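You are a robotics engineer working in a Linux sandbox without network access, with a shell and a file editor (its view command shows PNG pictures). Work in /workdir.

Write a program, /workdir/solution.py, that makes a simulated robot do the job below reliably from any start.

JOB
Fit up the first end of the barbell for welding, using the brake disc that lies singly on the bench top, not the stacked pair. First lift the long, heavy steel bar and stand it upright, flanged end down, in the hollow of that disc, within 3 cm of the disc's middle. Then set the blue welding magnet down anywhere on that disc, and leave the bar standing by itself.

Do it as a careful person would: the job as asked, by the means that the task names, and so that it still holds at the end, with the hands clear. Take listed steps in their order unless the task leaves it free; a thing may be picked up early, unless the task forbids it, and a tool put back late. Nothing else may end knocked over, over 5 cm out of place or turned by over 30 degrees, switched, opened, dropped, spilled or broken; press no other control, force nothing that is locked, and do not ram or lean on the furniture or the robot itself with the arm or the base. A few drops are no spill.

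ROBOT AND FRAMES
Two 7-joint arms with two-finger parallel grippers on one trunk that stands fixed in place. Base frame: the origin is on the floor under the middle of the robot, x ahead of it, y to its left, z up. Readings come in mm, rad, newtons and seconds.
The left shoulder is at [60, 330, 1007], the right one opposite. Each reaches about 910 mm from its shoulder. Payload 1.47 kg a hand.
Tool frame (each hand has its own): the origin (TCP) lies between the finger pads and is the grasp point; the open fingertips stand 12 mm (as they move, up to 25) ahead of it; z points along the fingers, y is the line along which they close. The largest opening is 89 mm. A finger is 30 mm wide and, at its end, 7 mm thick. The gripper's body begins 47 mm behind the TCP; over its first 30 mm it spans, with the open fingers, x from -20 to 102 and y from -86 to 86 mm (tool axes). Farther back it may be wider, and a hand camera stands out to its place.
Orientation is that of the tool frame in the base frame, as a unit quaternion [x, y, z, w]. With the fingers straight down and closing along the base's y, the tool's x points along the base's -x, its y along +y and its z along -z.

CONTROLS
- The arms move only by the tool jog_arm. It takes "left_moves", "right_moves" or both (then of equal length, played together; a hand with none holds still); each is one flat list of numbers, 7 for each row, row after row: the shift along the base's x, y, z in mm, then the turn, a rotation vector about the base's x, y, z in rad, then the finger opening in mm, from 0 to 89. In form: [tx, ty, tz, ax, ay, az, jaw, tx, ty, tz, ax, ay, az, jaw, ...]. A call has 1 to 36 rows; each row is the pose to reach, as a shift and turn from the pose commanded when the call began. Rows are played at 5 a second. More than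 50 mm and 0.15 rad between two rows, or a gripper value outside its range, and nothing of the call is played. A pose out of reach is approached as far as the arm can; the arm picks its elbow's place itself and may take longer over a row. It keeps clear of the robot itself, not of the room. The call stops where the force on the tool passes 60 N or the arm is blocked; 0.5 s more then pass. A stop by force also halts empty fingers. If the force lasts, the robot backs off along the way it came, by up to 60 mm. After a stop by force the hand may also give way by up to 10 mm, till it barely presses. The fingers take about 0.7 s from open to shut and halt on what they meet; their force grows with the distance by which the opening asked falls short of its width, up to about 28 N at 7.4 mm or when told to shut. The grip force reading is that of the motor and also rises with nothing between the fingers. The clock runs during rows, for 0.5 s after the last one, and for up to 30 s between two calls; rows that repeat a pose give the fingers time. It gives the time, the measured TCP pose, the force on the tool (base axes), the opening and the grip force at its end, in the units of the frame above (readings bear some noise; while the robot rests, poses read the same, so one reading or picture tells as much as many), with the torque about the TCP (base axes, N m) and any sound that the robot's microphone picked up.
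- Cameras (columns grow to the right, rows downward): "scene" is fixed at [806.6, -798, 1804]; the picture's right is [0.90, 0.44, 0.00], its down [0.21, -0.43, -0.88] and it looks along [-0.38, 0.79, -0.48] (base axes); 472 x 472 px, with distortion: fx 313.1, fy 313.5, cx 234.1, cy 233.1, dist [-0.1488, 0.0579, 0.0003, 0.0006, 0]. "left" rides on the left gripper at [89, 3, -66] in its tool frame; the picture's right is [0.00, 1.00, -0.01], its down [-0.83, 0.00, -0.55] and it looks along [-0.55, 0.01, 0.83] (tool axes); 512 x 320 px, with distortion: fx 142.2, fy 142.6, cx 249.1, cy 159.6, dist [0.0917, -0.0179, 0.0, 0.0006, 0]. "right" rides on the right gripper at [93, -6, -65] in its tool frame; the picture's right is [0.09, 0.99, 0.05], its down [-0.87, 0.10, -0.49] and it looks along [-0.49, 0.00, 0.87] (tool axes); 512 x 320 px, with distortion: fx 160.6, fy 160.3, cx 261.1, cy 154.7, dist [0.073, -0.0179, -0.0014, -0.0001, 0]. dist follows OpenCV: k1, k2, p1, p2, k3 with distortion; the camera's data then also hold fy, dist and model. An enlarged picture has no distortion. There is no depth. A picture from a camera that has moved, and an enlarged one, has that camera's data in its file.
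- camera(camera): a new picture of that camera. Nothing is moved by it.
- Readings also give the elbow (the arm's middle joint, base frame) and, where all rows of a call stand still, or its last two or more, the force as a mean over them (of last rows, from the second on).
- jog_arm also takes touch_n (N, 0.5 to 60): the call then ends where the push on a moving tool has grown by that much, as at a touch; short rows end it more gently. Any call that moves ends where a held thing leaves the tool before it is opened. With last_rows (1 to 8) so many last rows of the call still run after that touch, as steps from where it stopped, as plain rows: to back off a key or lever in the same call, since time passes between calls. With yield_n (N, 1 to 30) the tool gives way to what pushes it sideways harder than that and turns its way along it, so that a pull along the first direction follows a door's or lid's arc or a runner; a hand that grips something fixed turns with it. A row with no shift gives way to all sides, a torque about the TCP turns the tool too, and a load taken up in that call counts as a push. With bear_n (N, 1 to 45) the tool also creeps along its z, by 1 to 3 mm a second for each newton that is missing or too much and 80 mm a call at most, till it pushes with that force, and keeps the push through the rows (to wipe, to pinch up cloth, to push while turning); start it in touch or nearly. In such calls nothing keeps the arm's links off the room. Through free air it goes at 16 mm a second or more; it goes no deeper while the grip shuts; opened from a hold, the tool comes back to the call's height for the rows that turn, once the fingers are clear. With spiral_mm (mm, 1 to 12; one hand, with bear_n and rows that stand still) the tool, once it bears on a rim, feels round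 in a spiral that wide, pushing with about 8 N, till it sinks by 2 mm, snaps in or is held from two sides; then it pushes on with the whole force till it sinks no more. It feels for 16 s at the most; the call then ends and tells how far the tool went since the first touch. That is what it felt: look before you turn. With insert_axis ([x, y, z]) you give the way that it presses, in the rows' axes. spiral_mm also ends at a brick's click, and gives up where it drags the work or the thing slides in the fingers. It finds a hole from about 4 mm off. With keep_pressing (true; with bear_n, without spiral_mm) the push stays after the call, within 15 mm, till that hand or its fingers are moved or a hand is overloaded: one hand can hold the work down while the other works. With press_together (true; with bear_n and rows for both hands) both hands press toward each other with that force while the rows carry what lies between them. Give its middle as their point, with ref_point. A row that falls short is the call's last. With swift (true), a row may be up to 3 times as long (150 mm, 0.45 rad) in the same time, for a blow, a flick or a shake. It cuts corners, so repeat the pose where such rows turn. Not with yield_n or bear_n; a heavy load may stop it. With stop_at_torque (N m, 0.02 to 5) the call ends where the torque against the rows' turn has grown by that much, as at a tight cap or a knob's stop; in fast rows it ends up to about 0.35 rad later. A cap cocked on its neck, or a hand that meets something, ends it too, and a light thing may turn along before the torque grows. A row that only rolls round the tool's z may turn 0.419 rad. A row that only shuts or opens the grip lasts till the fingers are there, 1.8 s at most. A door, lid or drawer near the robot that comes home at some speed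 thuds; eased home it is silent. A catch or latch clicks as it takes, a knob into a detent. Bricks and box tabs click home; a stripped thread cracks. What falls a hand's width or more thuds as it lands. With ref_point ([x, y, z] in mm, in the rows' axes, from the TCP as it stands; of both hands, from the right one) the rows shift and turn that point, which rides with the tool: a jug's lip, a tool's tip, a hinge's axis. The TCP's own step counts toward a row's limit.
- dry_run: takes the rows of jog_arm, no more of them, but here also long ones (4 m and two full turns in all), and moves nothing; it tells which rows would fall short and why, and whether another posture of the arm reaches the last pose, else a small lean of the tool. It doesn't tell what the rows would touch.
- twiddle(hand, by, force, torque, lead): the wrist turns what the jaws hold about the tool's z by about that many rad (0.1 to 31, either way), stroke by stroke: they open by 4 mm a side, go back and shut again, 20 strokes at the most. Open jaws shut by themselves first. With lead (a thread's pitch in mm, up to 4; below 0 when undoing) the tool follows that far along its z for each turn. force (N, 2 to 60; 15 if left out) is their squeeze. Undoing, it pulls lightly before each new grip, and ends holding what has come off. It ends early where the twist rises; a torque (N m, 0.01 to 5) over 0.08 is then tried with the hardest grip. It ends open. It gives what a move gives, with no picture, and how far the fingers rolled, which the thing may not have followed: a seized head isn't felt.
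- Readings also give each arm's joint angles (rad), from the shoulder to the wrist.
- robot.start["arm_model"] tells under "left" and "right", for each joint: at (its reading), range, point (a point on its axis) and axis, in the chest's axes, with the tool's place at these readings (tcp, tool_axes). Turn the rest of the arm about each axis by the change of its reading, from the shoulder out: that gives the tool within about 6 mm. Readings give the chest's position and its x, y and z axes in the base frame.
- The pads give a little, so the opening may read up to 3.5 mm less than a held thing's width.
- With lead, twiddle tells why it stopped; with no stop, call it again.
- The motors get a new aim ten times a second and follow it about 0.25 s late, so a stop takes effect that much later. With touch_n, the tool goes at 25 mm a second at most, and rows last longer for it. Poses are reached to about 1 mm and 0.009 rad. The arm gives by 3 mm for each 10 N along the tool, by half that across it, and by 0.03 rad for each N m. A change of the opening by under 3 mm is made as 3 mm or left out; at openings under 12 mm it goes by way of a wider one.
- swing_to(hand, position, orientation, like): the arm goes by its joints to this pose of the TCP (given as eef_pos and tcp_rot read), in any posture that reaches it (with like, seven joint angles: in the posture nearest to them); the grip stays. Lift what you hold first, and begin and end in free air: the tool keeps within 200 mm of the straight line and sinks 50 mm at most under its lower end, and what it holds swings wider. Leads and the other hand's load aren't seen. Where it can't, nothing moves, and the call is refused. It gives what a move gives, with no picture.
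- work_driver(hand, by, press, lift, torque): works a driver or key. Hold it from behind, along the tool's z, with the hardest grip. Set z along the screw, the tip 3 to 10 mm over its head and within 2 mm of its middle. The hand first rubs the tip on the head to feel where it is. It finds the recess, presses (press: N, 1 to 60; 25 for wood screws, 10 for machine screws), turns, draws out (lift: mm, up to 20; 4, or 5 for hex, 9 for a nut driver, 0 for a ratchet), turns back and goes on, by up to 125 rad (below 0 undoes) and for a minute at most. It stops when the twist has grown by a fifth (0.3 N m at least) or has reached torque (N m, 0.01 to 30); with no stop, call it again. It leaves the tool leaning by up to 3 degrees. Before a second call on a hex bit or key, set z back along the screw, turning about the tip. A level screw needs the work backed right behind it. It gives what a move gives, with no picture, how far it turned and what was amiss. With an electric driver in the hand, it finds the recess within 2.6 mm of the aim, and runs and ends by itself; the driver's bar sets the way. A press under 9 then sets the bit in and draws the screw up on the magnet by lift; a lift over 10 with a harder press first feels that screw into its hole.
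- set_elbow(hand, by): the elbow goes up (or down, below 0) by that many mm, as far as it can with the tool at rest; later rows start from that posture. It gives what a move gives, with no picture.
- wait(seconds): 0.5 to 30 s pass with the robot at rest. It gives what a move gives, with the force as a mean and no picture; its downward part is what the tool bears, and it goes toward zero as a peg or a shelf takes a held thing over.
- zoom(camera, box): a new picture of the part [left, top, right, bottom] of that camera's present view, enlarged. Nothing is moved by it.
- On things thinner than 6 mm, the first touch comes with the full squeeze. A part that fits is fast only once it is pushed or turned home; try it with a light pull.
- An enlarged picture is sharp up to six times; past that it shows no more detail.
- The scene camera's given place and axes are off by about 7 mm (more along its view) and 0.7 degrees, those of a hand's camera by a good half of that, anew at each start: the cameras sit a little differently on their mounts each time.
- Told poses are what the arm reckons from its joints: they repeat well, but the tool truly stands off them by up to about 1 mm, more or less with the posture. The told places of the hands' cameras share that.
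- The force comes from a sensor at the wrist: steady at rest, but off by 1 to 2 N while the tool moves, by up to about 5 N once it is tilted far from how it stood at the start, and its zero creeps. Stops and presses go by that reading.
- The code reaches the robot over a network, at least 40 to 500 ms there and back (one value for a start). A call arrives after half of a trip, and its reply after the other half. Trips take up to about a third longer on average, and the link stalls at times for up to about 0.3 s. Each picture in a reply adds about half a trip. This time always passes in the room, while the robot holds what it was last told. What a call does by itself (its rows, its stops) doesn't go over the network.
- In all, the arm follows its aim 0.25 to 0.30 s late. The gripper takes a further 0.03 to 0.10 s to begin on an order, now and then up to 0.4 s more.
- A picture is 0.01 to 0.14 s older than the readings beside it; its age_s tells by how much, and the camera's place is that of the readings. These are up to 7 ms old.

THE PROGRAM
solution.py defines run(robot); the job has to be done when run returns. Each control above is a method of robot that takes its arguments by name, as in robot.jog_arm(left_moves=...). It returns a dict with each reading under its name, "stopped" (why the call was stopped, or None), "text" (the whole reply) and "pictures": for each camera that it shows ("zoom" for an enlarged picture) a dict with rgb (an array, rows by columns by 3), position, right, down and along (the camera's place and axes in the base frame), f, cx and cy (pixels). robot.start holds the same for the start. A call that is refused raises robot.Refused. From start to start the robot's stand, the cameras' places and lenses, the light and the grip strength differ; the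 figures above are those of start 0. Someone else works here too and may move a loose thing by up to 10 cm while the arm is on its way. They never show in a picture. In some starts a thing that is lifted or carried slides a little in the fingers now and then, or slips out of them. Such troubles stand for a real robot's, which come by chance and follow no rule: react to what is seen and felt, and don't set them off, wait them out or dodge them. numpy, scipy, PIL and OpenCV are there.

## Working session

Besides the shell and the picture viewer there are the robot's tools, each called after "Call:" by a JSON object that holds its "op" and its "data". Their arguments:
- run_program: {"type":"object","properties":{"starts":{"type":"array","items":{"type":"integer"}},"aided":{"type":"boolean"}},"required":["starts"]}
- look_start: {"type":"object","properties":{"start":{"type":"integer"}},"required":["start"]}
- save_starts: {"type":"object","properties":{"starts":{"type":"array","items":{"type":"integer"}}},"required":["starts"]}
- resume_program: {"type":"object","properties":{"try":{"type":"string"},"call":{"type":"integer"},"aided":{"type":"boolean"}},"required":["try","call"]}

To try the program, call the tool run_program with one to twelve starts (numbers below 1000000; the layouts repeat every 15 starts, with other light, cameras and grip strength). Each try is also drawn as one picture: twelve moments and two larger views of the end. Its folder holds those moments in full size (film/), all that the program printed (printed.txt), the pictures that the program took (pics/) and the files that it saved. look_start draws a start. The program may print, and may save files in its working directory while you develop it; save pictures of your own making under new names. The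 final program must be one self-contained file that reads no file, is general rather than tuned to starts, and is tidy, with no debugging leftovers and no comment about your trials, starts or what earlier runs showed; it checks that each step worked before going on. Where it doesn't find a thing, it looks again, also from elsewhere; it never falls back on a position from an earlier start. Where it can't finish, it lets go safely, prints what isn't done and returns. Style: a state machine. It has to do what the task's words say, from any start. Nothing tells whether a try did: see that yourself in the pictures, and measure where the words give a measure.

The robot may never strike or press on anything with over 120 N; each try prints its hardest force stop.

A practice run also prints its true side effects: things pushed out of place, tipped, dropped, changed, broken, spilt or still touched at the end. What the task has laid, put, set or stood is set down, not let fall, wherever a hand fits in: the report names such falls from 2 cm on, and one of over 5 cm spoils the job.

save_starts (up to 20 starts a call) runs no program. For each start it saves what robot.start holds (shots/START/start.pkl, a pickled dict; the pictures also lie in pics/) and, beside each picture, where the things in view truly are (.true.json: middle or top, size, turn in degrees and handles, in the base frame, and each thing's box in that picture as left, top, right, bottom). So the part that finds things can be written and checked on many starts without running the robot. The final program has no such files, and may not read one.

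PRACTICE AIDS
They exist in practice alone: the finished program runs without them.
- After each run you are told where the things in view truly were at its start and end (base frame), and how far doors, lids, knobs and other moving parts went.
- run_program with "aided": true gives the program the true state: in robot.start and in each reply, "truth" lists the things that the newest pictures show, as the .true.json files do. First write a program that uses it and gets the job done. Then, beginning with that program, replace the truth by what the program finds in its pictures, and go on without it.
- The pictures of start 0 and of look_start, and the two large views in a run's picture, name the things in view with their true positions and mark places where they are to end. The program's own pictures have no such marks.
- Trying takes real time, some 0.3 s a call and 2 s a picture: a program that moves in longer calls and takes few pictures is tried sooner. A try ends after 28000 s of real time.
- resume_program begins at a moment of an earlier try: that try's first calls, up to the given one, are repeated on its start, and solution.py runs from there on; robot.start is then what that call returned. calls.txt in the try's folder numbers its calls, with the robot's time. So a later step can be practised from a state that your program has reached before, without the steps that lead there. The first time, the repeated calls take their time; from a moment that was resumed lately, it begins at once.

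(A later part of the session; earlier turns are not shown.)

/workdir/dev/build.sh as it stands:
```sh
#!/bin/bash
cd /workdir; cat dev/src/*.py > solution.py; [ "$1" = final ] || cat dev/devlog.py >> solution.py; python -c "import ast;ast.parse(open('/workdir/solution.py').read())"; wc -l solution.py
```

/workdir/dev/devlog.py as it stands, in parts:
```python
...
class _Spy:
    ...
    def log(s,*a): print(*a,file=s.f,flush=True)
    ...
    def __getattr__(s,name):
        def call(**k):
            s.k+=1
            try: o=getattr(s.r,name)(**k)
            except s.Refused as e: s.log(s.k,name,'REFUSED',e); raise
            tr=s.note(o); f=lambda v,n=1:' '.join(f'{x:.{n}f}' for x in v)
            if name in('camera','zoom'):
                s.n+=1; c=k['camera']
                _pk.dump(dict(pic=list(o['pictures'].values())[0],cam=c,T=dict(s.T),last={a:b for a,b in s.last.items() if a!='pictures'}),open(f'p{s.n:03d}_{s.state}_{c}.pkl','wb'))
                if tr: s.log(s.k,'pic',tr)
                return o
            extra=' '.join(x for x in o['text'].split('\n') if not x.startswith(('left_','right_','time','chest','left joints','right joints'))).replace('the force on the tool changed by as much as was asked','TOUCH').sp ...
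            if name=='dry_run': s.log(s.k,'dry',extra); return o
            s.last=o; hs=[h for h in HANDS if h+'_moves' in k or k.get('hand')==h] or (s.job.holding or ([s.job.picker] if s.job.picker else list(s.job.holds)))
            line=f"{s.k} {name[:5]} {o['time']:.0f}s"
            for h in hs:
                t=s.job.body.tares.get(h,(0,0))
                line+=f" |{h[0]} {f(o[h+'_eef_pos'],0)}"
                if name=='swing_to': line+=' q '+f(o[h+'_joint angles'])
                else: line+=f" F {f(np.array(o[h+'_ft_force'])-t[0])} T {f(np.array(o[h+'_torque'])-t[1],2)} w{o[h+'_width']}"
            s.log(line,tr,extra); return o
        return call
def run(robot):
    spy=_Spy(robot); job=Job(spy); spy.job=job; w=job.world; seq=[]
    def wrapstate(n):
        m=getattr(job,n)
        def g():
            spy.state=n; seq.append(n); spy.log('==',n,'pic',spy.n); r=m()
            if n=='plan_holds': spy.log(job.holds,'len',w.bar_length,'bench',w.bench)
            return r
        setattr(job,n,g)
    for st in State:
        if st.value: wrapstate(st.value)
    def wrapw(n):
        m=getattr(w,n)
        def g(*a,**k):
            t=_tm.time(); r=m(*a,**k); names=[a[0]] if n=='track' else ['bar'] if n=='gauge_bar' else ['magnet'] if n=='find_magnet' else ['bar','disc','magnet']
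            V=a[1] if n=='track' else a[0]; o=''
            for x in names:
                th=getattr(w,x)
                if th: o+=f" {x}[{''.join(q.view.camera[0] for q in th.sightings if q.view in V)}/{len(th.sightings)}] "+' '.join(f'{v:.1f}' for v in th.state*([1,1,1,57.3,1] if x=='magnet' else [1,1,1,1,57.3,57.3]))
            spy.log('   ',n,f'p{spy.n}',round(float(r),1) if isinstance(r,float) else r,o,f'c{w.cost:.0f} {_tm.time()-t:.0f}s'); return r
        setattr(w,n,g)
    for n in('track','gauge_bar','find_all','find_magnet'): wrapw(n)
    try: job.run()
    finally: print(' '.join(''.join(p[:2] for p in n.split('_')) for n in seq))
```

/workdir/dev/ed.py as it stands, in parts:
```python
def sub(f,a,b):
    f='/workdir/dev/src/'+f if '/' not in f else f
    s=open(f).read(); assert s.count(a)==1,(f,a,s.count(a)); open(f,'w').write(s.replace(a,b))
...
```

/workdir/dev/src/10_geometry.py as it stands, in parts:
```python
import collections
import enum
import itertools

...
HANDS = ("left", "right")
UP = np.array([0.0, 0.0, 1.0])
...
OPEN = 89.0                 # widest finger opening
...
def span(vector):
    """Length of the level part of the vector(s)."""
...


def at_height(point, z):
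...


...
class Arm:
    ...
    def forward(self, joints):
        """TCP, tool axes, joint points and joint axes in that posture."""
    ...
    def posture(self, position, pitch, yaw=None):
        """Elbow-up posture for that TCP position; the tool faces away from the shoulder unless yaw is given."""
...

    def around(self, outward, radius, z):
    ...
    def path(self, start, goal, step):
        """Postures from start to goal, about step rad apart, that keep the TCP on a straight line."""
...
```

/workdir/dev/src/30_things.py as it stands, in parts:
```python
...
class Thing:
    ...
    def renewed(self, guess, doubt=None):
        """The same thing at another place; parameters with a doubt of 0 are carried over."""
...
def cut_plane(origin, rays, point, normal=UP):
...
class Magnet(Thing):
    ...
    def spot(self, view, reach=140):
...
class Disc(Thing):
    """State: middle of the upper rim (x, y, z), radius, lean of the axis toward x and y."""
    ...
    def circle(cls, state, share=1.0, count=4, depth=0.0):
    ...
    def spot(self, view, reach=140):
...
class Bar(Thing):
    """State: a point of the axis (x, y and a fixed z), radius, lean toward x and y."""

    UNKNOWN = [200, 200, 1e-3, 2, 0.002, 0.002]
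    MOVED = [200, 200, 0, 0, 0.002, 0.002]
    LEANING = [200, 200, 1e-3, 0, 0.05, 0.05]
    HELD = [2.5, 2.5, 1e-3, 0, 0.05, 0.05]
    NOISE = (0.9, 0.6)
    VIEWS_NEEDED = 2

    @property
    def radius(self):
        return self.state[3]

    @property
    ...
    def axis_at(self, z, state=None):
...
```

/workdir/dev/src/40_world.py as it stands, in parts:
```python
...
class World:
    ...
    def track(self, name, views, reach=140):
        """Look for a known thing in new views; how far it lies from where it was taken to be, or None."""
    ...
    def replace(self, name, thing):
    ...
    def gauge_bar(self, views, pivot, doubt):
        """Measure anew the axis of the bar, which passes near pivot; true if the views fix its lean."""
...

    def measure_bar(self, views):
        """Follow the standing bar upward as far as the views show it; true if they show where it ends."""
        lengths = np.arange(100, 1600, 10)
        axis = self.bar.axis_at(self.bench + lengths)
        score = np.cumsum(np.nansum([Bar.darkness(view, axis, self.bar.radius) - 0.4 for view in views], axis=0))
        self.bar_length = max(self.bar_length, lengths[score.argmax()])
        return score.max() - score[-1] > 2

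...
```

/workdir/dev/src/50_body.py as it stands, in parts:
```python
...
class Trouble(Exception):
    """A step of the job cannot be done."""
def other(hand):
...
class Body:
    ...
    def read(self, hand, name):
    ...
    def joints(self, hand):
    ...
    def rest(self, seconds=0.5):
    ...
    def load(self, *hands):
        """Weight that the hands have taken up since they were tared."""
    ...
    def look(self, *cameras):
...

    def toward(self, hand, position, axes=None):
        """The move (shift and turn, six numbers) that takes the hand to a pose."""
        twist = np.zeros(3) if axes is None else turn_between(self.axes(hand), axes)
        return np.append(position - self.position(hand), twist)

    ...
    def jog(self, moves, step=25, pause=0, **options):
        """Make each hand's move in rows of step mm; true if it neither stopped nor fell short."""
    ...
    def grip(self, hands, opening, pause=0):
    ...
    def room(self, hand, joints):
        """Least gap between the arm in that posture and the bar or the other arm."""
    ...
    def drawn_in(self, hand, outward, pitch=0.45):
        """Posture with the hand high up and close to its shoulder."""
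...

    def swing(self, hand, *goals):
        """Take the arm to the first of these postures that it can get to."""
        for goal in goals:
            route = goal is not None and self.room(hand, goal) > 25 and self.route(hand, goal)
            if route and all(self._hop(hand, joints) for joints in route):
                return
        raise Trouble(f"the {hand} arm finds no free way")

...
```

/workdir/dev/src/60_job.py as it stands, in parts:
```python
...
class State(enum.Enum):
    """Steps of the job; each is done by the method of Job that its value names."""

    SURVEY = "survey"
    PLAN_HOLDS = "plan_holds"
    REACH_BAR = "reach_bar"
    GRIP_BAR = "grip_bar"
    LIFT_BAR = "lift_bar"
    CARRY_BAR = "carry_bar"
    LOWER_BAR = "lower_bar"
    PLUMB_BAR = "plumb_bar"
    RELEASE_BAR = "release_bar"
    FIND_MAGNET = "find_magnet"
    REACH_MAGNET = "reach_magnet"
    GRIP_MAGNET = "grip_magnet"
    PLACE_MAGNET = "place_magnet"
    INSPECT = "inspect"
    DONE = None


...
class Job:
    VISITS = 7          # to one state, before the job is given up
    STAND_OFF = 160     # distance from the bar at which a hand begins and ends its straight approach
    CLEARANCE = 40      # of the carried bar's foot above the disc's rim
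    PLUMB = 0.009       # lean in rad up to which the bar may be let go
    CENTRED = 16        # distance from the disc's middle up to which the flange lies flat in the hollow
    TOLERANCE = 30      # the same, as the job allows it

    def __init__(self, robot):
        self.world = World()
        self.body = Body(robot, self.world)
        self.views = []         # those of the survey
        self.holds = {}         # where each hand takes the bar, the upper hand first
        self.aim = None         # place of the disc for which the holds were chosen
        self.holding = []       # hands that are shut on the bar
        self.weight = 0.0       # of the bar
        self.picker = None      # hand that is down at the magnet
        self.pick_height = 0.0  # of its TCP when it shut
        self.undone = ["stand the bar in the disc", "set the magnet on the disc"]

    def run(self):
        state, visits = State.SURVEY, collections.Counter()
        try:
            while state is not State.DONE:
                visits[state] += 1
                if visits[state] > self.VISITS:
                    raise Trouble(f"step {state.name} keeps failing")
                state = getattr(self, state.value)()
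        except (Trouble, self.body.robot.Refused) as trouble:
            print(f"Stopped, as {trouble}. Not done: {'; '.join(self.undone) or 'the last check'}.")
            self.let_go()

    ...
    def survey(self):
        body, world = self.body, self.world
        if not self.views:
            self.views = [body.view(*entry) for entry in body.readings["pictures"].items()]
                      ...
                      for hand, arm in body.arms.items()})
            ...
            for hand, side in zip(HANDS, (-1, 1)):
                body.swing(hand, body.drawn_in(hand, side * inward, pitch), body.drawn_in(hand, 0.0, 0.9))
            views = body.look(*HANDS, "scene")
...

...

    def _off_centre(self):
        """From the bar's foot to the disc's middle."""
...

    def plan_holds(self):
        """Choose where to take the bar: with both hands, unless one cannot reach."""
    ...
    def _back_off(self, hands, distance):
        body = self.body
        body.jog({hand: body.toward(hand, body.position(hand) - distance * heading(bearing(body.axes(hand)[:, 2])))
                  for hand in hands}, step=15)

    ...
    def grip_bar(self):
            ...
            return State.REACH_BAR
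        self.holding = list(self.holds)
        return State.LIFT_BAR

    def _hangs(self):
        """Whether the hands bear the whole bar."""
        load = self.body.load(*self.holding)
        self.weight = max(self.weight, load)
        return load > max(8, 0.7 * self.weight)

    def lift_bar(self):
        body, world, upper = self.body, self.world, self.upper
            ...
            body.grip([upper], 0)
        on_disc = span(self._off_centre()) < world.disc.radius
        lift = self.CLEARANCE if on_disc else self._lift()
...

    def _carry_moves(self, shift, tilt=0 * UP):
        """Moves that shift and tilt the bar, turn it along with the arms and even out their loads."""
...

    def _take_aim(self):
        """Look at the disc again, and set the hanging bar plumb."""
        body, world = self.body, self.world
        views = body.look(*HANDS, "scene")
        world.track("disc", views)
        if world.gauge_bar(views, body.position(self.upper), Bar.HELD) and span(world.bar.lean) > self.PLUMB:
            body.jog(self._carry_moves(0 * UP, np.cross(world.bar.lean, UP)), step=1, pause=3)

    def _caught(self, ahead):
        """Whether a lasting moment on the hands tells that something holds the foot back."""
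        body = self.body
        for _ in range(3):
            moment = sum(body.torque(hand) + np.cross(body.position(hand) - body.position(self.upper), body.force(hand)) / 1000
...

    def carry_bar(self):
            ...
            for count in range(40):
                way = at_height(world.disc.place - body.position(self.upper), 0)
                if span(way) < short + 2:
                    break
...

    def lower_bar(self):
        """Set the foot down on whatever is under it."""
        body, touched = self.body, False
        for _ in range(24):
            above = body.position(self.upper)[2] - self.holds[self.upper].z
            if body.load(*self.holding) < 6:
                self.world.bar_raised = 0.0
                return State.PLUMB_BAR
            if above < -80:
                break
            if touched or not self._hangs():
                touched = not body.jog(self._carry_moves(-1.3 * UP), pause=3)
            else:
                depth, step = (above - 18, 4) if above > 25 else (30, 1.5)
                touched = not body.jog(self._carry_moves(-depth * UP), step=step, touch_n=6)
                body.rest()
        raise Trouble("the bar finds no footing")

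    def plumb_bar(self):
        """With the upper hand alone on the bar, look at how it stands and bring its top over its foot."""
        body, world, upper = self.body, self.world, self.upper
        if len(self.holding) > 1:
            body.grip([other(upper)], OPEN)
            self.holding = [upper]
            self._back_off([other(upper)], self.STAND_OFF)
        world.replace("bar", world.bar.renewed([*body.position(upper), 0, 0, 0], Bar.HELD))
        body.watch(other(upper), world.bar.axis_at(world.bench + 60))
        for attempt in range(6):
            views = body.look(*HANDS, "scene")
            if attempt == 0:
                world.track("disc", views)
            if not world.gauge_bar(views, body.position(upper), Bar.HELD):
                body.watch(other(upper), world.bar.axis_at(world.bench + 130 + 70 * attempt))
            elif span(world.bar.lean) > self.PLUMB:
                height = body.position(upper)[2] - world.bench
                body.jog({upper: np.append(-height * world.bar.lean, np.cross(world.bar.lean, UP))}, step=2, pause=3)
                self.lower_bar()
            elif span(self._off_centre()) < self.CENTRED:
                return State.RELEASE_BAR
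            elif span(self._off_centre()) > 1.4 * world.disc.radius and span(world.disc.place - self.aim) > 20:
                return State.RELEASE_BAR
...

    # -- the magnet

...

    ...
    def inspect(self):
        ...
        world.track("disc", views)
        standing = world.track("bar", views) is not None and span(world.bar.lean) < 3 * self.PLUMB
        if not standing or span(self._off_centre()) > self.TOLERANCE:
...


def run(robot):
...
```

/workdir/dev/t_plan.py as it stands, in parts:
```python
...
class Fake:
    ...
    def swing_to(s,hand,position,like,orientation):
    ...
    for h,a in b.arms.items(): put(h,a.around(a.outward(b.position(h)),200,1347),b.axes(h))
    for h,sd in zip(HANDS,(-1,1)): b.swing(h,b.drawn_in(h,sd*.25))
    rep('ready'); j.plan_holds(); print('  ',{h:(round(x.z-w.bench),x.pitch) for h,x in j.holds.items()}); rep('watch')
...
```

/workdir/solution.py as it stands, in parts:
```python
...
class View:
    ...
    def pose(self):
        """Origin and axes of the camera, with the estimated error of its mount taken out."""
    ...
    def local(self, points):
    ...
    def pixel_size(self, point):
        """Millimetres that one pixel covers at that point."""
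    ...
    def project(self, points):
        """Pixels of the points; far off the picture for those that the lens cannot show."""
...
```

```bash
cd /workdir && cat dev/ed.py && cp -r dev/src dev/src_v1 && python3 - <<'EOF'
import sys; sys.path.insert(0,'dev')
import re
def rd(f): return open('dev/src/'+f).read()
def wr(f,s): open('dev/src/'+f,'w').write(s)
def sub(f,a,b):
    s=rd(f); assert s.count(a)==1,(f,a,s.count(a)); wr(f,s.replace(a,b))
def between(f,a,b,new):
    s=rd(f); i=s.index(a); j=s.index(b,i) if b else len(s); wr(f,s[:i]+new+s[j:])
B='50_body.py'; J='60_job.py'; W='40_world.py'; T='30_things.py'
between(B,'    def swing(self',None,'''    def travel(self, hand, *goals):
        """Take the arm to the first of these postures that it can get to."""
        for goal in goals:
            route = goal is not None and self.room(hand, goal) > 25 and self.route(hand, goal)
            if route and all(self._hop(hand, joints) for joints in route):
                return
        raise Trouble(f"the {hand} arm finds no free way")

    def _hop(self, hand, joints):
        """Move the tool to where that posture has it; then set the joints right, if they have strayed."""
        position, axes, _, _ = self.arms[hand].forward(joints)
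        self.jog({hand: self.toward(hand, position, axes)})
        if not self.readings["stopped"] and np.abs(self.joints(hand) - joints).max() > 0.3:
            with contextlib.suppress(self.robot.Refused):
                self.readings = self.robot.swing_to(hand=hand, position=position.tolist(), like=joints.tolist(),
                                                    orientation=Rotation.from_matrix(axes).as_quat().tolist())
        return not self.readings["stopped"] and np.linalg.norm(self.position(hand) - position) < 15

    def park(self, hand):
        self.travel(hand, *(self.drawn_in(hand, outward) for outward in (0.0, 0.5, -0.5)))

    def watch(self, hand, target, aside=0):
        """Bring a hand's camera to a near, free view of target, or that far to the arm's own side of it."""
        arm, z = self.arms[hand], max(self.world.bench + 300, self.arms[hand].shoulder[2] + 130)
        distance, postures = span(target - arm.shoulder), []
        for radius in np.linspace(np.clip(distance - 200, 280, 720), 280, 6):
            outward = arm.outward(target) + np.sign(arm.shoulder[1]) * aside / radius
            dip = np.arctan2(z + 100 - target[2], distance - radius + 20)
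            postures.append(arm.posture(arm.around(outward, radius, z), max(dip - 0.62, -0.8)))
        self.travel(hand, *postures)
''')
sub(B,'''    def toward(self''','''    def close_up(self, view, points):
        """An enlarged view of the points, by a camera that still stands as it did for view."""
        pixels = np.clip(view.project(points), 0, view.grey.shape[::-1])
        box = np.append(pixels.min(axis=0), pixels.max(axis=0)).astype(int).tolist()
        try:
            return self.view(view.camera, self.robot.zoom(camera=view.camera, box=box)["pictures"]["zoom"])
        except self.robot.Refused:
            return view

    def toward(self''')
sub('10_geometry.py','import collections\n','import collections\nimport contextlib\n')
wr(J,rd(J).replace('body.swing(','body.travel('))
sub(W,'''    def measure_bar(self''','''    def off_centre(self, views=()):
        """From the bar's foot to the disc's middle; each view that shows both tells the part across its sight."""
        miss = (self.disc.place - self.bar.axis_at(self.bench))[:2]
        rows, values = [*np.eye(2) / 4], [*miss / 4]
        for view in views:
            disc, bar = self.spot(self.disc, view, 12), self.spot(self.bar, view, 12)
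            if disc and bar:
                normal = view.pose()[1] @ np.cross(*(bar.local[:2] + bar.local[2:]))
                normal /= np.linalg.norm(normal) * (0.3 + 0.3 * view.pixel_size(self.disc.place))
                rows.append(normal[:2])
                values.append(normal @ (at_height(disc.state, self.bench) - view.origin))
        return at_height(np.linalg.lstsq(np.array(rows), values, rcond=None)[0], 0)

    def measure_bar(self''')
sub(T,'HELD = [2.5, 2.5, 1e-3, 0, 0.05, 0.05]','HELD = [6, 6, 1e-3, 0, 0.05, 0.05]')

sub(J,'''    PLUMB_BAR = "plumb_bar"
''','''    CENTRE_BAR = "centre_bar"
    PLUMB_BAR = "plumb_bar"
    CHECK_SEAT = "check_seat"
''')
sub(J,'''    PLUMB = 0.009       # lean in rad up to which the bar may be let go
    CENTRED = 16        # distance from the disc's middle up to which the flange lies flat in the hollow
''','''    PLUMB = 0.005       # lean in rad up to which the bar counts as upright
    CENTRED = 2.0       # distance from the disc's middle up to which the flange bears all round the disc's bore
''')
sub(J,'''        self.weight = 0.0 ''','''        self.anchors = []       # two points of its axis, each with the hand in whose frame it is given
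        self.weight = 0.0 ''')
sub(J,'''        self.views = []  ''','''        self.visits = collections.Counter()
        self.views = []  ''')
sub(J,'''        state, visits = State.SURVEY, collections.Counter()
''','''        state = State.SURVEY
''')
sub(J,'''                visits[state] += 1
                if visits[state] >''','''                self.visits[state] += 1
                if self.visits[state] >''')
sub(J,'VISITS = 7 ','VISITS = 12')
between(J,'    def _off_centre(self','    def plan_holds','''    def _anchor(self, foot):
        """Note how the bar, whose axis meets the bench at foot, sits in the hands."""
        body, top = self.body, self.world.bar.axis_at(self.body.position(self.upper)[2])
        low = cut_plane(top, foot - top, body.position(self.holding[-1])) if len(self.holding) > 1 else foot
        self.anchors = [(hand, (point - body.position(hand)) @ body.axes(hand))
                        for hand, point in ((self.upper, top), (self.holding[-1], low))]

    def _felt(self):
        """Way from the held bar's foot to the disc's middle, and the bar's lean, as the hands' poses tell them."""
        top, low = (self.body.position(hand) + self.body.axes(hand) @ point for hand, point in self.anchors)
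        foot = cut_plane(top, low - top, self.world.bench * UP)
        return at_height(self.world.disc.place - foot, 0), at_height(top - low, 0) / (top - low)[2]

''')
sub(J,'''        self.holding = list(self.holds)
        return State.LIFT_BAR
''','''        self.holding = list(self.holds)
        return self._after_grip()

    def _after_grip(self):
        world = self.world
        miss = world.off_centre() if self.miss is None else self.miss
        self._anchor(at_height(world.disc.place - miss, world.bench))
        self.miss = None
        return State.CENTRE_BAR if span(miss) < self.IN_HOLLOW else State.LIFT_BAR
''')
sub(J,'''    TOLERANCE = 30 ''','''    IN_HOLLOW = 18      # the same, for the flange to lie flat in the hollow
    TOLERANCE = 30 ''')
sub(J,'''        self.picker = None      #''','''        self.miss = None        # way from its foot to the disc's middle, if seen since it was set down
        self.picker = None      #''')
between(J,'    def _take_aim(self','    def _caught','''    def _take_aim(self):
        """Look at the disc again and at whether the hanging bar has shifted in the hands; set it plumb."""
        body, world = self.body, self.world
        views = body.look(*HANDS, "scene")
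        world.track("disc", views)
        if world.gauge_bar(views, body.position(self.upper), Bar.HELD) and span(world.off_centre() - self._felt()[0]) > 8:
            self._anchor(world.bar.axis_at(world.bench))
        lean = self._felt()[1]
        if span(lean) > self.PLUMB:
            body.jog(self._carry_moves(0 * UP, np.cross(lean, UP)), step=1, pause=3)

''')
sub(J,'''                way = at_height(world.disc.place - body.position(self.upper), 0)
''','''                way = self._felt()[0]
''')
sub(J,'''        body, world = self.body, self.world
        stride =''','''        body = self.body
        stride =''')
between(J,'    def lower_bar(self','    # -- the magnet','''    def lower_bar(self):
        """Set the foot down on whatever is under it."""
        body, touched = self.body, False
        for _ in range(40):
            above = body.position(self.upper)[2] - self.holds[self.upper].z
            if body.load(*self.holding) < 3.5:
                self.world.bar_raised = 0.0
                return State.CENTRE_BAR if span(self._felt()[0]) < self.IN_HOLLOW else State.PLUMB_BAR
            if above < -80:
                break
            if touched or not self._hangs():
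                touched = not body.jog(self._carry_moves(-1.3 * UP), pause=3)
            else:
                depth, step = (above - 18, 4) if above > 25 else (30, 1.5)
                touched = not body.jog(self._carry_moves(-depth * UP), step=step, touch_n=6)
                body.rest()
        raise Trouble("the bar finds no footing")

    def centre_bar(self):
        """Ease the foot off the floor of the hollow and set it down again in the very middle."""
        body = self.body
        for _ in range(4):
            if span(self._felt()[0]) < 0.6 * self.CENTRED:
                break
            for _ in range(8):
                body.jog(self._carry_moves(3 * UP), step=1.5, pause=2)
                if self._hangs():
                    break
            body.jog(self._carry_moves(6 * UP), step=2, pause=2)
            for count in range(20):
                way = self._felt()[0] * self._hangs()
                if span(way) > self.IN_HOLLOW or body.load(*self.holding) < 3.5:
                    break
                body.jog(self._carry_moves(0.7 * way - 1.5 * UP * (span(way) < 2 or count > 5)), step=1, pause=3)
            if self.lower_bar() is State.PLUMB_BAR:
                break
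        return State.PLUMB_BAR

    def plumb_bar(self):
        """With the upper hand alone on the bar, look at how it stands and bring its top over its foot."""
        body, world, upper = self.body, self.world, self.upper
        if len(self.holding) > 1:
            body.grip([other(upper)], OPEN)
            self.holding = [upper]
            self._back_off([other(upper)], self.STAND_OFF)
        world.replace("bar", world.bar.renewed([*body.position(upper), 0, 0, 0], Bar.HELD))
        body.watch(other(upper), world.bar.axis_at(world.bench + 60))
        for attempt in range(7):
            views = body.look(*HANDS, "scene")
            if attempt == 0:
                world.track("disc", views)
            if not world.gauge_bar(views, body.position(upper), Bar.HELD):
                body.watch(other(upper), world.bar.axis_at(world.bench + 130 + 70 * attempt))
            elif span(world.bar.lean) > self.PLUMB * (1 + attempt / 4):
                height = body.position(upper)[2] - world.bench
                body.jog({upper: np.append(-height * world.bar.lean, np.cross(world.bar.lean, UP))}, step=2, pause=3)
                self.lower_bar()
            else:
                return State.CHECK_SEAT
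        raise Trouble("the bar cannot be set plumb")

    def check_seat(self):
        """Look closely, from two sides, at where the foot stands in the disc."""
        body, world, watcher = self.body, self.world, other(self.upper)
        if span(world.off_centre()) > 1.4 * world.disc.radius and span(world.disc.place - self.aim) > 20:
            return State.RELEASE_BAR
        views = []
        if span(world.off_centre()) < self.IN_HOLLOW:
            outline = np.vstack([Disc.circle(world.disc.state, 1.1, 16), world.bar.axis_at(world.bench + 220)])
            for aside, cameras in ((200, [watcher]), (0, [watcher, "scene"])):
                body.watch(watcher, world.disc.place, aside)
                views += [body.close_up(view, outline) for view in body.look(*cameras)]
        miss = world.off_centre(views)
        if span(miss) < self.CENTRED * 1.3 ** (self.visits[State.CENTRE_BAR] - 1):
            return State.RELEASE_BAR
        self.miss = miss
        return State.REACH_BAR if len(self.holds) > 1 else self._after_grip()

    def release_bar(self):
        body, world, upper = self.body, self.world, self.upper
        width = body.width(upper)
        for opening in (width + 12, OPEN):
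            body.grip([upper], opening, pause=5)
        seen = world.gauge_bar(body.look(*HANDS, "scene"), body.position(upper), Bar.LEANING)
        if not seen or span(world.bar.lean) > 5 * self.PLUMB:
            body.grip([upper], 0)
            if body.width(upper) > width / 2:
                return State.PLUMB_BAR
            self.holding = []
            raise Trouble("the bar did not stay standing")
        self.holding = []
        self._back_off([upper], self.STAND_OFF)
        body.park(upper)
        if span(world.off_centre()) > self.TOLERANCE - 5:
            return State.PLAN_HOLDS
        self.undone = self.undone[-1:]
        return State.FIND_MAGNET

''')
wr(J,rd(J).replace('self._off_centre()','world.off_centre()').replace('< 3 * self.PLUMB','< 5 * self.PLUMB'))
# dev log
s=open('dev/devlog.py').read()
s=s.replace("""            s.log(line,tr,extra); return o""","""            if s.job.anchors and len(s.job.holding)==len(s.job.holds):
                keep=s.job.body.readings; s.job.body.readings=o; a,b=s.job._felt(); s.job.body.readings=keep; line+=f" felt {f(a[:2])} lean {f(b[:2]*57.3)}"
            s.log(line,tr,extra); return o""")
s=s.replace("""    try: job.run()""","""    oc=w.off_centre
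    def off(views=()):
        r=oc(views)
        if views:
            t=(np.array(spy.T['rusty disc hub']['top'])-spy.T['steel barbell bar']['centre'])[:2] if spy.T else ''
            spy.log('    SEAT',r[:2],'coarse',oc()[:2],'true',t); seq.append('('+'_'.join(f'{span(r):.1f}')+'_)')
        return r
    w.off_centre=off
    try: job.run()""")
open('dev/devlog.py','w').write(s)
EOF
sed -i 's/b\.swing(/b.travel(/g' dev/t_plan.py; bash dev/build.sh; python3 -c "import solution"; python3 -m pyflakes solution.py 2>/dev/null | head
```

```text
def sub(f,a,b):
    f='/workdir/dev/src/'+f if '/' not in f else f
    s=open(f).read(); assert s.count(a)==1,(f,a,s.count(a)); open(f,'w').write(s.replace(a,b))
def between(f,a,b,new):
    f='/workdir/dev/src/'+f if '/' not in f else f
    s=open(f).read(); i=s.index(a); j=s.index(b,i) if b else len(s); open(f,'w').write(s[:i]+new+s[j:])
1498 solution.py
```

Call:
{"op": "run_program", "data": {"starts": [26,14,5,101,108,117], "aided": true}}

```text
start 26: the program ran to its end; ended at 286 s after 209 calls; force stops 0; side effects: none; picture: runs/018_start26/film.png
truly, at the start (base frame, mm): steel barbell bar middle [509.0, 364.0, 1323.0], turned -90.0 degrees; rusty disc hub top [564.0, 105.0, 849.0], turned -102.0 degrees; welding magnet middle [438.0, -118.0, 850.0], turned -90.0 degrees; brake disc middle [564.0, 105.0, 864.0], turned -90.0 degrees; lid middle [797.0, 226.0, 994.0], turned 39.0 degrees
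truly, at the end (base frame, mm): steel barbell bar middle [563.0, 103.0, 1329.0], turned -117.0 degrees; rusty disc hub top [564.0, 105.0, 849.0], turned -102.0 degrees; welding magnet middle [502.0, 24.0, 893.0], turned -70.0 degrees; brake disc middle [564.0, 105.0, 864.0], turned -90.0 degrees
truly, parts that move: front hinge leaf turns from 0 (shut) to 180 (open) degrees: -0 at the start, -0 to -0 on the way, -0 at the end; top drawer slides from 0 (shut) to 390 (open) mm: 0 at the start, 0 to 0 on the way, 0 at the end; thumb screw turns from 0 (shut) to 720 (open) degrees: 0 at the start, 0 to 0 on the way, 0 at the end; back hinge leaf turns from 0 (shut) to 180 (open) degrees: -0 at the start, -0 to -0 on the way, -0 at the end
Done: the bar stands 1 mm from the disc's middle, the magnet lies on the disc.
su plho reba grba liba caba loba ceba loba plba chse (4.2) reba grba ceba loba plba chse (3.1) reba grba ceba loba plba chse (1.3) reba fima rema grma plma fima in

start 14: the program ran to its end; ended at 216 s after 173 calls; force stops 0; side effects: bar is still touched; picture: runs/018_start14/film.png
truly, at the start (base frame, mm): steel barbell bar middle [250.0, 739.0, 1566.0], turned -39.0 degrees; rusty disc hub top [495.0, 615.0, 1006.0], turned -51.0 degrees; welding magnet middle [593.0, 366.0, 1006.0], turned -39.0 degrees; brake disc middle [495.0, 615.0, 1024.0], turned -39.0 degrees
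truly, at the end (base frame, mm): steel barbell bar middle [386.0, 696.0, 1567.0], turned -58.0 degrees; rusty disc hub top [495.0, 615.0, 1006.0], turned -51.0 degrees; welding magnet middle [593.0, 366.0, 1006.0], turned -39.0 degrees; brake disc middle [495.0, 615.0, 1024.0], turned -39.0 degrees
The right hand cannot reach; the left hand bears the bar alone, whatever its rated payload.
Stopped, as the bar cannot be set plumb. Not done: stand the bar in the disc; set the magnet on the disc.
The hands stay where they are, as the bar cannot be set plumb.
su plho reba grba liba caba loba plba loba chse liba caba loba plba loba chse liba loba plba chse liba caba loba plba loba plba

start 5: the program ran to its end; ended at 247 s after 182 calls; force stops 0; side effects: none; picture: runs/018_start5/film.png
truly, at the start (base frame, mm): steel barbell bar middle [580.0, 164.0, 1520.0], turned -90.0 degrees; rusty disc hub top [636.0, -103.0, 975.0], turned -102.0 degrees; welding magnet middle [505.0, -334.0, 976.0], turned -90.0 degrees; brake disc middle [636.0, -103.0, 993.0], turned -90.0 degrees; welding gauntlet middle [534.0, 398.0, 983.0]; welding gauntlet middle [586.0, 550.0, 983.0]; lid middle [725.0, -421.0, 1100.0], turned 64.0 degrees; spanner middle [455.0, 309.0, 823.0], turned 6.0 degrees; spanner middle [455.0, 368.0, 823.0], turned 3.0 degrees; cross screwdriver middle [466.0, 225.0, 835.0], turned -2.0 degrees; top drawer middle [469.0, 182.0, 843.0], slid to 62.6 (shut 0.0, open 403.0); flat screwdriver middle [466.0, 161.0, 837.0], turned 3.0 degrees
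truly, at the end (base frame, mm): steel barbell bar middle [634.0, -100.0, 1528.0], turned -114.0 degrees; rusty disc hub top [636.0, -103.0, 975.0], turned -102.0 degrees; welding magnet middle [576.0, -181.0, 1025.0], turned -93.0 degrees; brake disc middle [636.0, -103.0, 993.0], turned -90.0 degrees
truly, parts that move: top drawer slides from 0 (shut) to 403 (open) mm: 62.6 at the start, 62.6 to 62.6 on the way, 62.6 at the end; front hinge leaf turns from 0 (shut) to 180 (open) degrees: -0 at the start, -0 to -0 on the way, -0 at the end; thumb screw turns from 0 (shut) to 720 (open) degrees: 0 at the start, 0 to 0 on the way, 0 at the end; back hinge leaf turns from 0 (shut) to 180 (open) degrees: -0 at the start, -0 to -0 on the way, -0 at the end
Done: the bar stands 3 mm from the disc's middle, the magnet lies on the disc.
su plho reba grba liba caba loba ceba loba plba loba chse (2.5) reba grba ceba loba plba chse (2.3) reba fima rema grma plma fima in

start 101: the program ran to its end; ended at 222 s after 161 calls; force stops 0; side effects: none; picture: runs/018_start101/film.png
truly, at the start (base frame, mm): steel barbell bar middle [509.0, 364.0, 1323.0], turned -90.0 degrees; rusty disc hub top [564.0, 105.0, 849.0], turned -102.0 degrees; welding magnet middle [438.0, -118.0, 850.0], turned -90.0 degrees; brake disc middle [564.0, 105.0, 864.0], turned -90.0 degrees
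truly, at the end (base frame, mm): steel barbell bar middle [563.0, 104.0, 1329.0], turned -117.0 degrees; rusty disc hub top [564.0, 105.0, 849.0], turned -102.0 degrees; welding magnet middle [502.0, 22.0, 893.0], turned -70.0 degrees; brake disc middle [564.0, 105.0, 864.0], turned -90.0 degrees
truly, parts that move: front hinge leaf turns from 0 (shut) to 180 (open) degrees: -0 at the start, -0 to -0 on the way, -0 at the end; thumb screw turns from 0 (shut) to 720 (open) degrees: 0 at the start, 0 to 0 on the way, 0 at the end; back hinge leaf turns from 0 (shut) to 180 (open) degrees: -0 at the start, -0 to -0 on the way, -0 at the end; top drawer slides from 0 (shut) to 390 (open) mm: 0 at the start, 0 to 0 on the way, 0 at the end
Done: the bar stands 1 mm from the disc's middle, the magnet lies on the disc.
su plho reba grba liba caba loba ceba plba chse (3.8) reba grba ceba loba plba chse (0.5) reba fima rema grma plma fima in

start 108: the program ran to its end; ended at 190 s after 136 calls; force stops 0; side effects: none; picture: runs/018_start108/film.png
truly, at the start (base frame, mm): steel barbell bar middle [552.0, 300.0, 1387.0], turned -92.0 degrees; rusty disc hub top [593.0, 62.0, 890.0], turned -104.0 degrees; welding magnet middle [469.0, -136.0, 890.0], turned -92.0 degrees; brake disc middle [593.0, 62.0, 906.0], turned -92.0 degrees; welding gauntlet middle [520.0, 508.0, 897.0]
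truly, at the end (base frame, mm): steel barbell bar middle [593.0, 63.0, 1394.0], turned -107.0 degrees; rusty disc hub top [593.0, 62.0, 890.0], turned -104.0 degrees; welding magnet middle [533.0, -10.0, 935.0], turned -73.0 degrees; brake disc middle [593.0, 62.0, 906.0], turned -92.0 degrees
truly, parts that move: front hinge leaf turns from 0 (shut) to 180 (open) degrees: -0 at the start, -0 to -0 on the way, -0 at the end; back hinge leaf turns from 0 (shut) to 180 (open) degrees: -0 at the start, -0 to -0 on the way, -0 at the end; thumb screw turns from 0 (shut) to 720 (open) degrees: 0 at the start, 0 to 0 on the way, 0 at the end; top drawer slides from 0 (shut) to 355 (open) mm: 0 at the start, 0 to 0 on the way, 0 at the end
Done: the bar stands 1 mm from the disc's middle, the magnet lies on the disc.
su plho reba grba liba caba loba ceba loba plba loba chse (0.3) reba fima rema grma plma fima in

start 117: the program ran to its end; ended at 947 s after 607 calls; force stops 0; side effects: bar is still touched; picture: runs/018_start117/film.png
truly, at the start (base frame, mm): steel barbell bar middle [585.0, 540.0, 1516.0], turned -84.0 degrees; rusty disc hub top [669.0, 276.0, 972.0], turned -96.0 degrees; welding magnet middle [560.0, 30.0, 972.0], turned -84.0 degrees; brake disc middle [669.0, 276.0, 989.0], turned -84.0 degrees
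truly, at the end (base frame, mm): steel barbell bar middle [682.0, 279.0, 1524.0], turned -100.0 degrees; rusty disc hub top [671.0, 276.0, 972.0], turned -96.0 degrees; welding magnet middle [560.0, 30.0, 972.0], turned -84.0 degrees; brake disc middle [671.0, 276.0, 989.0], turned -84.0 degrees; large steel washer middle [823.0, 62.0, 967.0], turned -82.0 degrees; lid middle [1114.0, 161.0, 1416.0], turned -74.0 degrees; clamping knob middle [994.0, 503.0, 1294.0], turned -84.0 degrees
The right hand cannot reach; the left hand bears the bar alone, whatever its rated payload.
Stopped, as the right arm finds no free way. Not done: stand the bar in the disc; set the magnet on the disc.
The hands stay where they are, as the bar cannot be set plumb.
su plho reba grba liba caba loba ceba loba plba loba chse (14.9) ceba loba loba loba loba plba loba chse (15.0) ceba loba plba loba chse (16.4) ceba loba loba loba loba plba loba chse (17.0) ceba loba loba loba loba plba loba chse (12.4) ceba loba loba loba plba loba chse (7.9) ceba loba loba loba loba plba loba chse (9.5) reba plba loba loba plba
```

```bash
cd /workdir; grep -H SEAT runs/018*/log.txt | cut -c6-; grep -c " swing" runs/018*/log.txt; sed -n '/== check_seat/,$p' runs/018_start117/log.txt | grep -v "^[0-9]* jog_a [0-9]*s |r" | head -64 | sed -E 's/ w[0-9.]+//' | cut -c1-150
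```

```text
018_start101/log.txt:    SEAT [-3.1 -2.2] coarse [-3.1 -2.2] true [-2. -2.]
018_start101/log.txt:    SEAT [-0.3 -0.3] coarse [-0.3 -0.3] true [1. 2.]
018_start108/log.txt:    SEAT [-0.2 -0.2] coarse [-0.2 -0.2] true [ 0. -1.]
018_start117/log.txt:    SEAT [-14.1   4.8] coarse [-14.2   4.9] true [-16.   3.]
018_start117/log.txt:    SEAT [-15.    0.5] coarse [-15.    0.5] true [-17.  -2.]
018_start117/log.txt:    SEAT [-16.4   1. ] coarse [-16.4   1. ] true [-18.  -1.]
018_start117/log.txt:    SEAT [-16.7   2.9] coarse [-16.7   2.9] true [-17.   0.]
018_start117/log.txt:    SEAT [-12.4   0.1] coarse [-12.9   0.6] true [-14.   0.]
018_start117/log.txt:    SEAT [-7.9  0.4] coarse [-7.9  0.4] true [-9. -1.]
018_start117/log.txt:    SEAT [-9.5  0.7] coarse [-9.5  0.7] true [-9. -1.]
018_start26/log.txt:    SEAT [3.8 1.7] coarse [ 0.1 -1. ] true [1. 0.]
018_start26/log.txt:    SEAT [-2.2 -2.2] coarse [-2.3 -2.1] true [-1. -1.]
018_start26/log.txt:    SEAT [-0.5  1.2] coarse [-0.5  1.2] true [-1.  2.]
018_start5/log.txt:    SEAT [-1.4 -2.1] coarse [-1.4 -2.1] true [ 0. -3.]
018_start5/log.txt:    SEAT [-0.  -2.3] coarse [-0.  -2.3] true [ 0. -2.]
runs/018_start101/log.txt:4
runs/018_start108/log.txt:6
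runs/018_start117/log.txt:19
runs/018_start14/log.txt:4
runs/018_start26/log.txt:4
runs/018_start5/log.txt:6
== check_seat pic 25
102 swing 170s |r 644 -26 1265 q -0.0 -0.0 0.5 1.8 0.0 0.1 -0.0 felt -0.3 -1.0 lean 1.4 -0.5 bar(685 273 1524 972 0 0) 
106 swing 174s |r 586 55 1266 q 0.1 -0.0 0.5 1.8 0.1 0.2 -0.0 felt -0.3 -1.2 lean 1.4 -0.5  
108 swing 176s |r 526 135 1265 q 0.2 -0.0 0.6 1.8 0.0 0.1 -0.0 felt -0.3 -1.0 lean 1.4 -0.5  
    SEAT [-14.1   4.8] coarse [-14.2   4.9] true [-16.   3.]
== centre_bar pic 31
113 jog_a 179s |l 682 274 1556 F -0.3 -0.4 -4.7 T 0.25 0.01 0.05 felt -14.3 5.0 lean 0.1 -0.0 bar(686 273 1524 972 0 0) 
114 jog_a 181s |l 683 274 1556 F 0.3 0.1 -13.8 T 0.25 -0.10 0.03 felt -14.2 5.1 lean 0.2 0.0 bar(687 274 1524 972 0 0) 
115 jog_a 182s |l 685 274 1556 F 0.6 0.2 -16.3 T 0.27 -0.07 0.04 felt -14.6 5.3 lean 0.4 0.0 bar(689 274 1524 972 0 0) 
116 jog_a 184s |l 686 274 1560 F 0.3 0.4 -18.6 T 0.28 0.18 -0.02 felt -10.0 5.8 lean 0.9 0.1 bar(690 274 1528 975 0 1) 
117 jog_a 187s |l 678 281 1562 F 0.7 1.8 -18.2 T 0.12 -0.09 -0.02 felt -6.7 0.5 lean 0.5 0.2 bar(682 280 1530 977 0 0) 
118 jog_a 190s |l 673 281 1561 F 0.3 1.7 -18.3 T 0.26 0.05 0.07 felt -1.2 -0.8 lean 0.5 0.1 bar(678 281 1529 977 0 0) 
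119 jog_a 191s |l 673 280 1559 F 0.6 2.3 -18.2 T 0.16 0.13 -0.07 felt -2.6 0.8 lean 0.4 0.2 bar(678 280 1527 975 0 0) 
120 jog_a 193s |l 671 281 1560 F 0.4 2.5 -18.0 T 0.15 -0.23 -0.14 felt -0.2 0.6 lean 0.4 0.2 bar(675 280 1528 975 0 0) 
121 jog_a 195s |l 672 279 1557 F -0.1 -0.4 -19.7 T 0.11 -0.22 0.06 felt 4.4 1.0 lean 0.9 0.1 bar(676 278 1525 973 0 0) 
122 jog_a 197s |l 675 280 1557 F 0.8 0.5 -18.9 T 0.17 0.42 0.02 felt 4.9 0.9 lean 1.3 0.2 bar(679 279 1524 972 0 1) 
123 jog_a 199s |l 678 281 1556 F 0.3 -0.5 -18.9 T 0.13 0.00 0.09 felt 0.5 -0.3 lean 1.1 0.2 bar(682 280 1524 972 0 1) 
124 jog_a 200s |l 678 280 1556 F 0.1 0.0 -16.3 T 0.16 0.11 0.03 felt 0.5 -1.0 lean 1.1 -0.0 bar(682 279 1524 972 0 1) 
125 jog_a 202s |l 677 279 1556 F -0.1 0.0 -15.3 T 0.19 0.13 0.05 felt 0.5 -0.3 lean 1.0 0.0 bar(681 279 1524 972 0 0) 
126 jog_a 204s |l 676 279 1556 F -0.1 0.1 -14.2 T 0.22 0.17 0.03 felt -0.1 0.1 lean 0.9 0.0  
127 jog_a 205s |l 676 279 1556 F -0.2 0.1 -12.2 T 0.19 0.19 0.03 felt -1.0 -1.0 lean 0.8 -0.0 bar(680 279 1524 972 0 0) 
128 jog_a 207s |l 674 279 1556 F -0.3 -0.2 -8.9 T 0.17 0.18 0.06 felt 0.1 -0.5 lean 0.8 -0.0 bar(679 278 1524 972 0 0) 
129 jog_a 209s |l 674 278 1556 F -0.7 -0.1 -6.1 T 0.25 0.21 0.04 felt -1.2 -0.2 lean 0.6 -0.0  
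130 jog_a 210s |l 674 278 1556 F -0.9 -0.3 -1.8 T 0.25 0.21 0.03 felt -1.3 -0.2 lean 0.6 -0.0  
== lower_bar pic 31
131 jog_a 212s |l 675 279 1556 F -0.6 -0.2 -5.5 T 0.18 0.15 0.04 felt -0.4 -0.6 lean 0.8 -0.0 bar(679 279 1524 972 0 0) 
132 jog_a 214s |l 676 279 1556 F 0.1 -0.2 -13.5 T 0.17 0.09 0.07 felt -1.5 0.1 lean 0.8 0.0 bar(680 279 1524 972 0 0) 
133 jog_a 215s |l 678 279 1556 F 0.2 0.3 -16.1 T 0.18 0.09 0.01 felt -0.7 -0.8 lean 1.0 -0.1 bar(682 279 1524 972 0 1) 
134 jog_a 217s |l 679 279 1560 F 0.4 0.4 -18.7 T 0.18 0.08 -0.01 felt -5.9 -1.1 lean 0.6 -0.0 bar(683 279 1528 976 0 0) 
135 jog_a 220s |l 674 279 1562 F -0.5 0.1 -18.3 T 0.03 -0.44 0.04 felt -4.6 3.7 lean 0.2 0.4 bar(678 279 1530 978 0 1) 
136 jog_a 222s |l 674 280 1558 F 1.0 0.5 -19.6 T 0.08 0.67 -0.04 felt 16.2 -0.2 lean 2.3 0.1 bar(677 280 1525 972 0 2) 
137 jog_a 225s |l 683 280 1561 F 0.1 0.1 -19.1 T 0.17 0.14 -0.04 felt -9.8 -2.3 lean 0.6 -0.1 bar(687 280 1528 976 0 0) 
138 jog_a 228s |l 676 282 1562 F 0.1 1.1 -19.0 T 0.10 -0.51 0.01 felt -4.1 -0.1 lean 0.5 0.3 bar(681 281 1529 977 0 1) 
139 jog_a 230s |l 672 282 1562 F -0.2 1.5 -18.3 T 0.04 -0.36 -0.02 felt -3.5 1.7 lean 0.2 0.4 bar(677 281 1530 977 0 1) 
140 jog_a 232s |l 670 283 1562 F -0.8 2.3 -18.8 T 0.10 -0.49 -0.10 felt 4.8 -1.5 lean 0.8 0.2 bar(675 282 1529 977 0 0) 
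141 jog_a 234s |l 676 277 1556 F 2.3 -2.3 -19.6 T 0.15 0.30 0.15 felt 5.5 -0.3 lean 1.4 -0.2 bar(680 276 1524 972 0 0) 
142 jog_a 236s |l 678 280 1558 F 0.2 2.1 -17.9 T 0.28 0.10 -0.13 felt -3.3 -1.8 lean 0.8 -0.0 bar(683 280 1525 973 0 0) 
143 jog_a 238s |l 676 277 1556 F 0.8 -0.2 -18.5 T 0.21 0.09 0.01 felt 4.1 0.9 lean 1.3 -0.1 bar(680 277 1524 972 0 0) 
144 jog_a 240s |l 678 278 1556 F 0.1 0.2 -16.2 T 0.10 0.18 -0.02 felt 2.7 -0.2 lean 1.3 -0.1 bar(682 278 1524 972 0 0) 
145 jog_a 242s |l 679 279 1556 F -0.2 0.0 -14.9 T 0.10 0.33 0.02 felt 2.6 0.4 lean 1.4 0.0 bar(683 278 1524 972 0 0) 
146 jog_a 244s |l 680 278 1556 F -0.6 -0.1 -13.1 T 0.09 0.37 0.04 felt 1.0 1.0 lean 1.4 0.0 bar(684 278 1524 972 0 0) 
147 jog_a 246s |l 679 279 1556 F -0.5 -0.2 -11.4 T 0.09 0.37 0.03 felt 0.2 0.5 lean 1.2 0.0 bar(683 278 1524 972 0 0) 
148 jog_a 248s |l 678 278 1556 F -0.6 -0.3 -8.2 T 0.11 0.36 0.03 felt -0.9 0.2 lean 1.0 -0.0  
149 jog_a 249s |l 678 278 1556 F -0.7 -0.3 -5.3 T 0.13 0.34 0.02 felt -1.4 0.7 lean 0.9 -0.0 bar(682 278 1524 972 0 0) 
150 jog_a 251s |l 677 278 1556 F -0.8 -0.9 2.1 T 0.18 0.34 0.04 felt -2.6 0.6 lean 0.8 -0.0 bar(682 277 1524 972 0 0) 
== lower_bar pic 31
151 jog_a 252s |l 678 278 1556 F -0.5 -0.3 -3.8 T 0.16 0.21 0.02 felt -3.7 1.2 lean 0.8 0.1 bar(683 278 1524 972 0 0) 
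152 jog_a 254s |l 680 279 1556 F -0.2 -0.1 -13.1 T 0.12 0.16 0.04 felt -5.3 1.5 lean 0.8 0.1 bar(684 278 1524 972 0 1) 
153 jog_a 256s |l 682 279 1556 F 0.2 0.1 -16.6 T 0.11 0.07 0.01 felt -4.2 1.4 lean 1.0 0.1 bar(686 278 1524 972 0 1) 
154 jog_a 258s |l 684 278 1561 F 0.3 0.5 -18.7 T 0.17 0.25 -0.01 felt -8.6 3.4 lean 0.8 0.3 bar(688 278 1529 976 0 1) 
155 jog_a 261s |l 678 281 1559 F 1.0 0.8 -19.2 T 0.16 0.56 -0.04 felt 8.9 -0.7 lean 2.0 0.1 bar(682 280 1526 973 0 1) 
156 jog_a 264s |l 682 278 1563 F 0.3 -2.3 -18.9 T 0.04 -0.48 0.15 felt -9.4 3.1 lean 0.5 0.2 bar(686 278 1530 978 0 1) 
157 jog_a 266s |l 678 282 1560 F 0.1 0.7 -19.0 T 0.26 0.45 -0.09 felt 2.1 -3.6 lean 1.3 -0.0 bar(682 282 1527 975 0 0) 
158 jog_a 268s |l 680 278 1558 F 0.3 -1.5 -18.9 T 0.37 0.60 0.18 felt 10.0 -3.5 lean 2.2 -0.4 bar(684 278 1526 973 0 1) 
159 jog_a 271s |l 686 278 1560 F 1.1 0.3 -17.6 T 0.10 0.40 0.06 felt -10.9 3.4 lean 0.8 0.2 bar(690 277 1528 975 0 0) 
160 jog_a 274s |l 676 282 1563 F -0.5 0.8 -18.2 T 0.02 -0.39 0.02 felt -9.2 0.9 lean 0.1 0.4 bar(682 281 1530 978 0 1) 
161 jog_a 277s |l 672 278 1557 F 1.7 -0.7 -19.7 T 0.20 0.50 0.00 felt 13.1 -1.3 lean 1.8 -0.2 bar(677 278 1525 972 0 1) 
162 jog_a 280s |l 679 283 1560 F -0.1 2.7 -18.3 T 0.10 -0.22 -0.09 felt -7.6 -0.5 lean 0.5 0.3 bar(684 282 1527 974 0 1) 
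163 jog_a 283s |l 674 280 1557 F 0.8 1.4 -17.2 T 0.29 0.34 0.04 felt 5.3 -0.6 lean 1.3 0.1 bar(679 280 1524 972 0 0) 
164 jog_a 285s |l 678 279 1556 F 0.3 -0.1 -17.4 T 0.16 0.13 0.05 felt 0.4 1.3 lean 1.1 0.1 bar(682 278 1524 972 0 0) 
165 jog_a 287s |l 676 280 1557 F 0.4 -0.1 -15.0 T 0.08 0.15 0.03 felt 0.1 2.0 lean 0.9 0.3 bar(681 279 1524 972 0 0) 
166 jog_a 288s |l 677 281 1557 F 0.3 -0.4 -14.1 T 0.02 0.17 0.06 felt -0.1 1.4 lean 1.0 0.4 bar(681 281 1524 972 0 1) 
167 jog_a 290s |l 675 281 1557 F 0.4 -0.3 -11.5 T 0.05 0.17 0.02 felt -0.4 0.9 lean 0.8 0.3 bar(680 280 1524 972 0 1) 
168 jog_a 292s |l 675 281 1557 F 0.3 -0.5 -10.0 T 0.03 0.19 0.03 felt -0.7 1.5 lean 0.7 0.4 bar(680 281 1524 972 0 1) 
```

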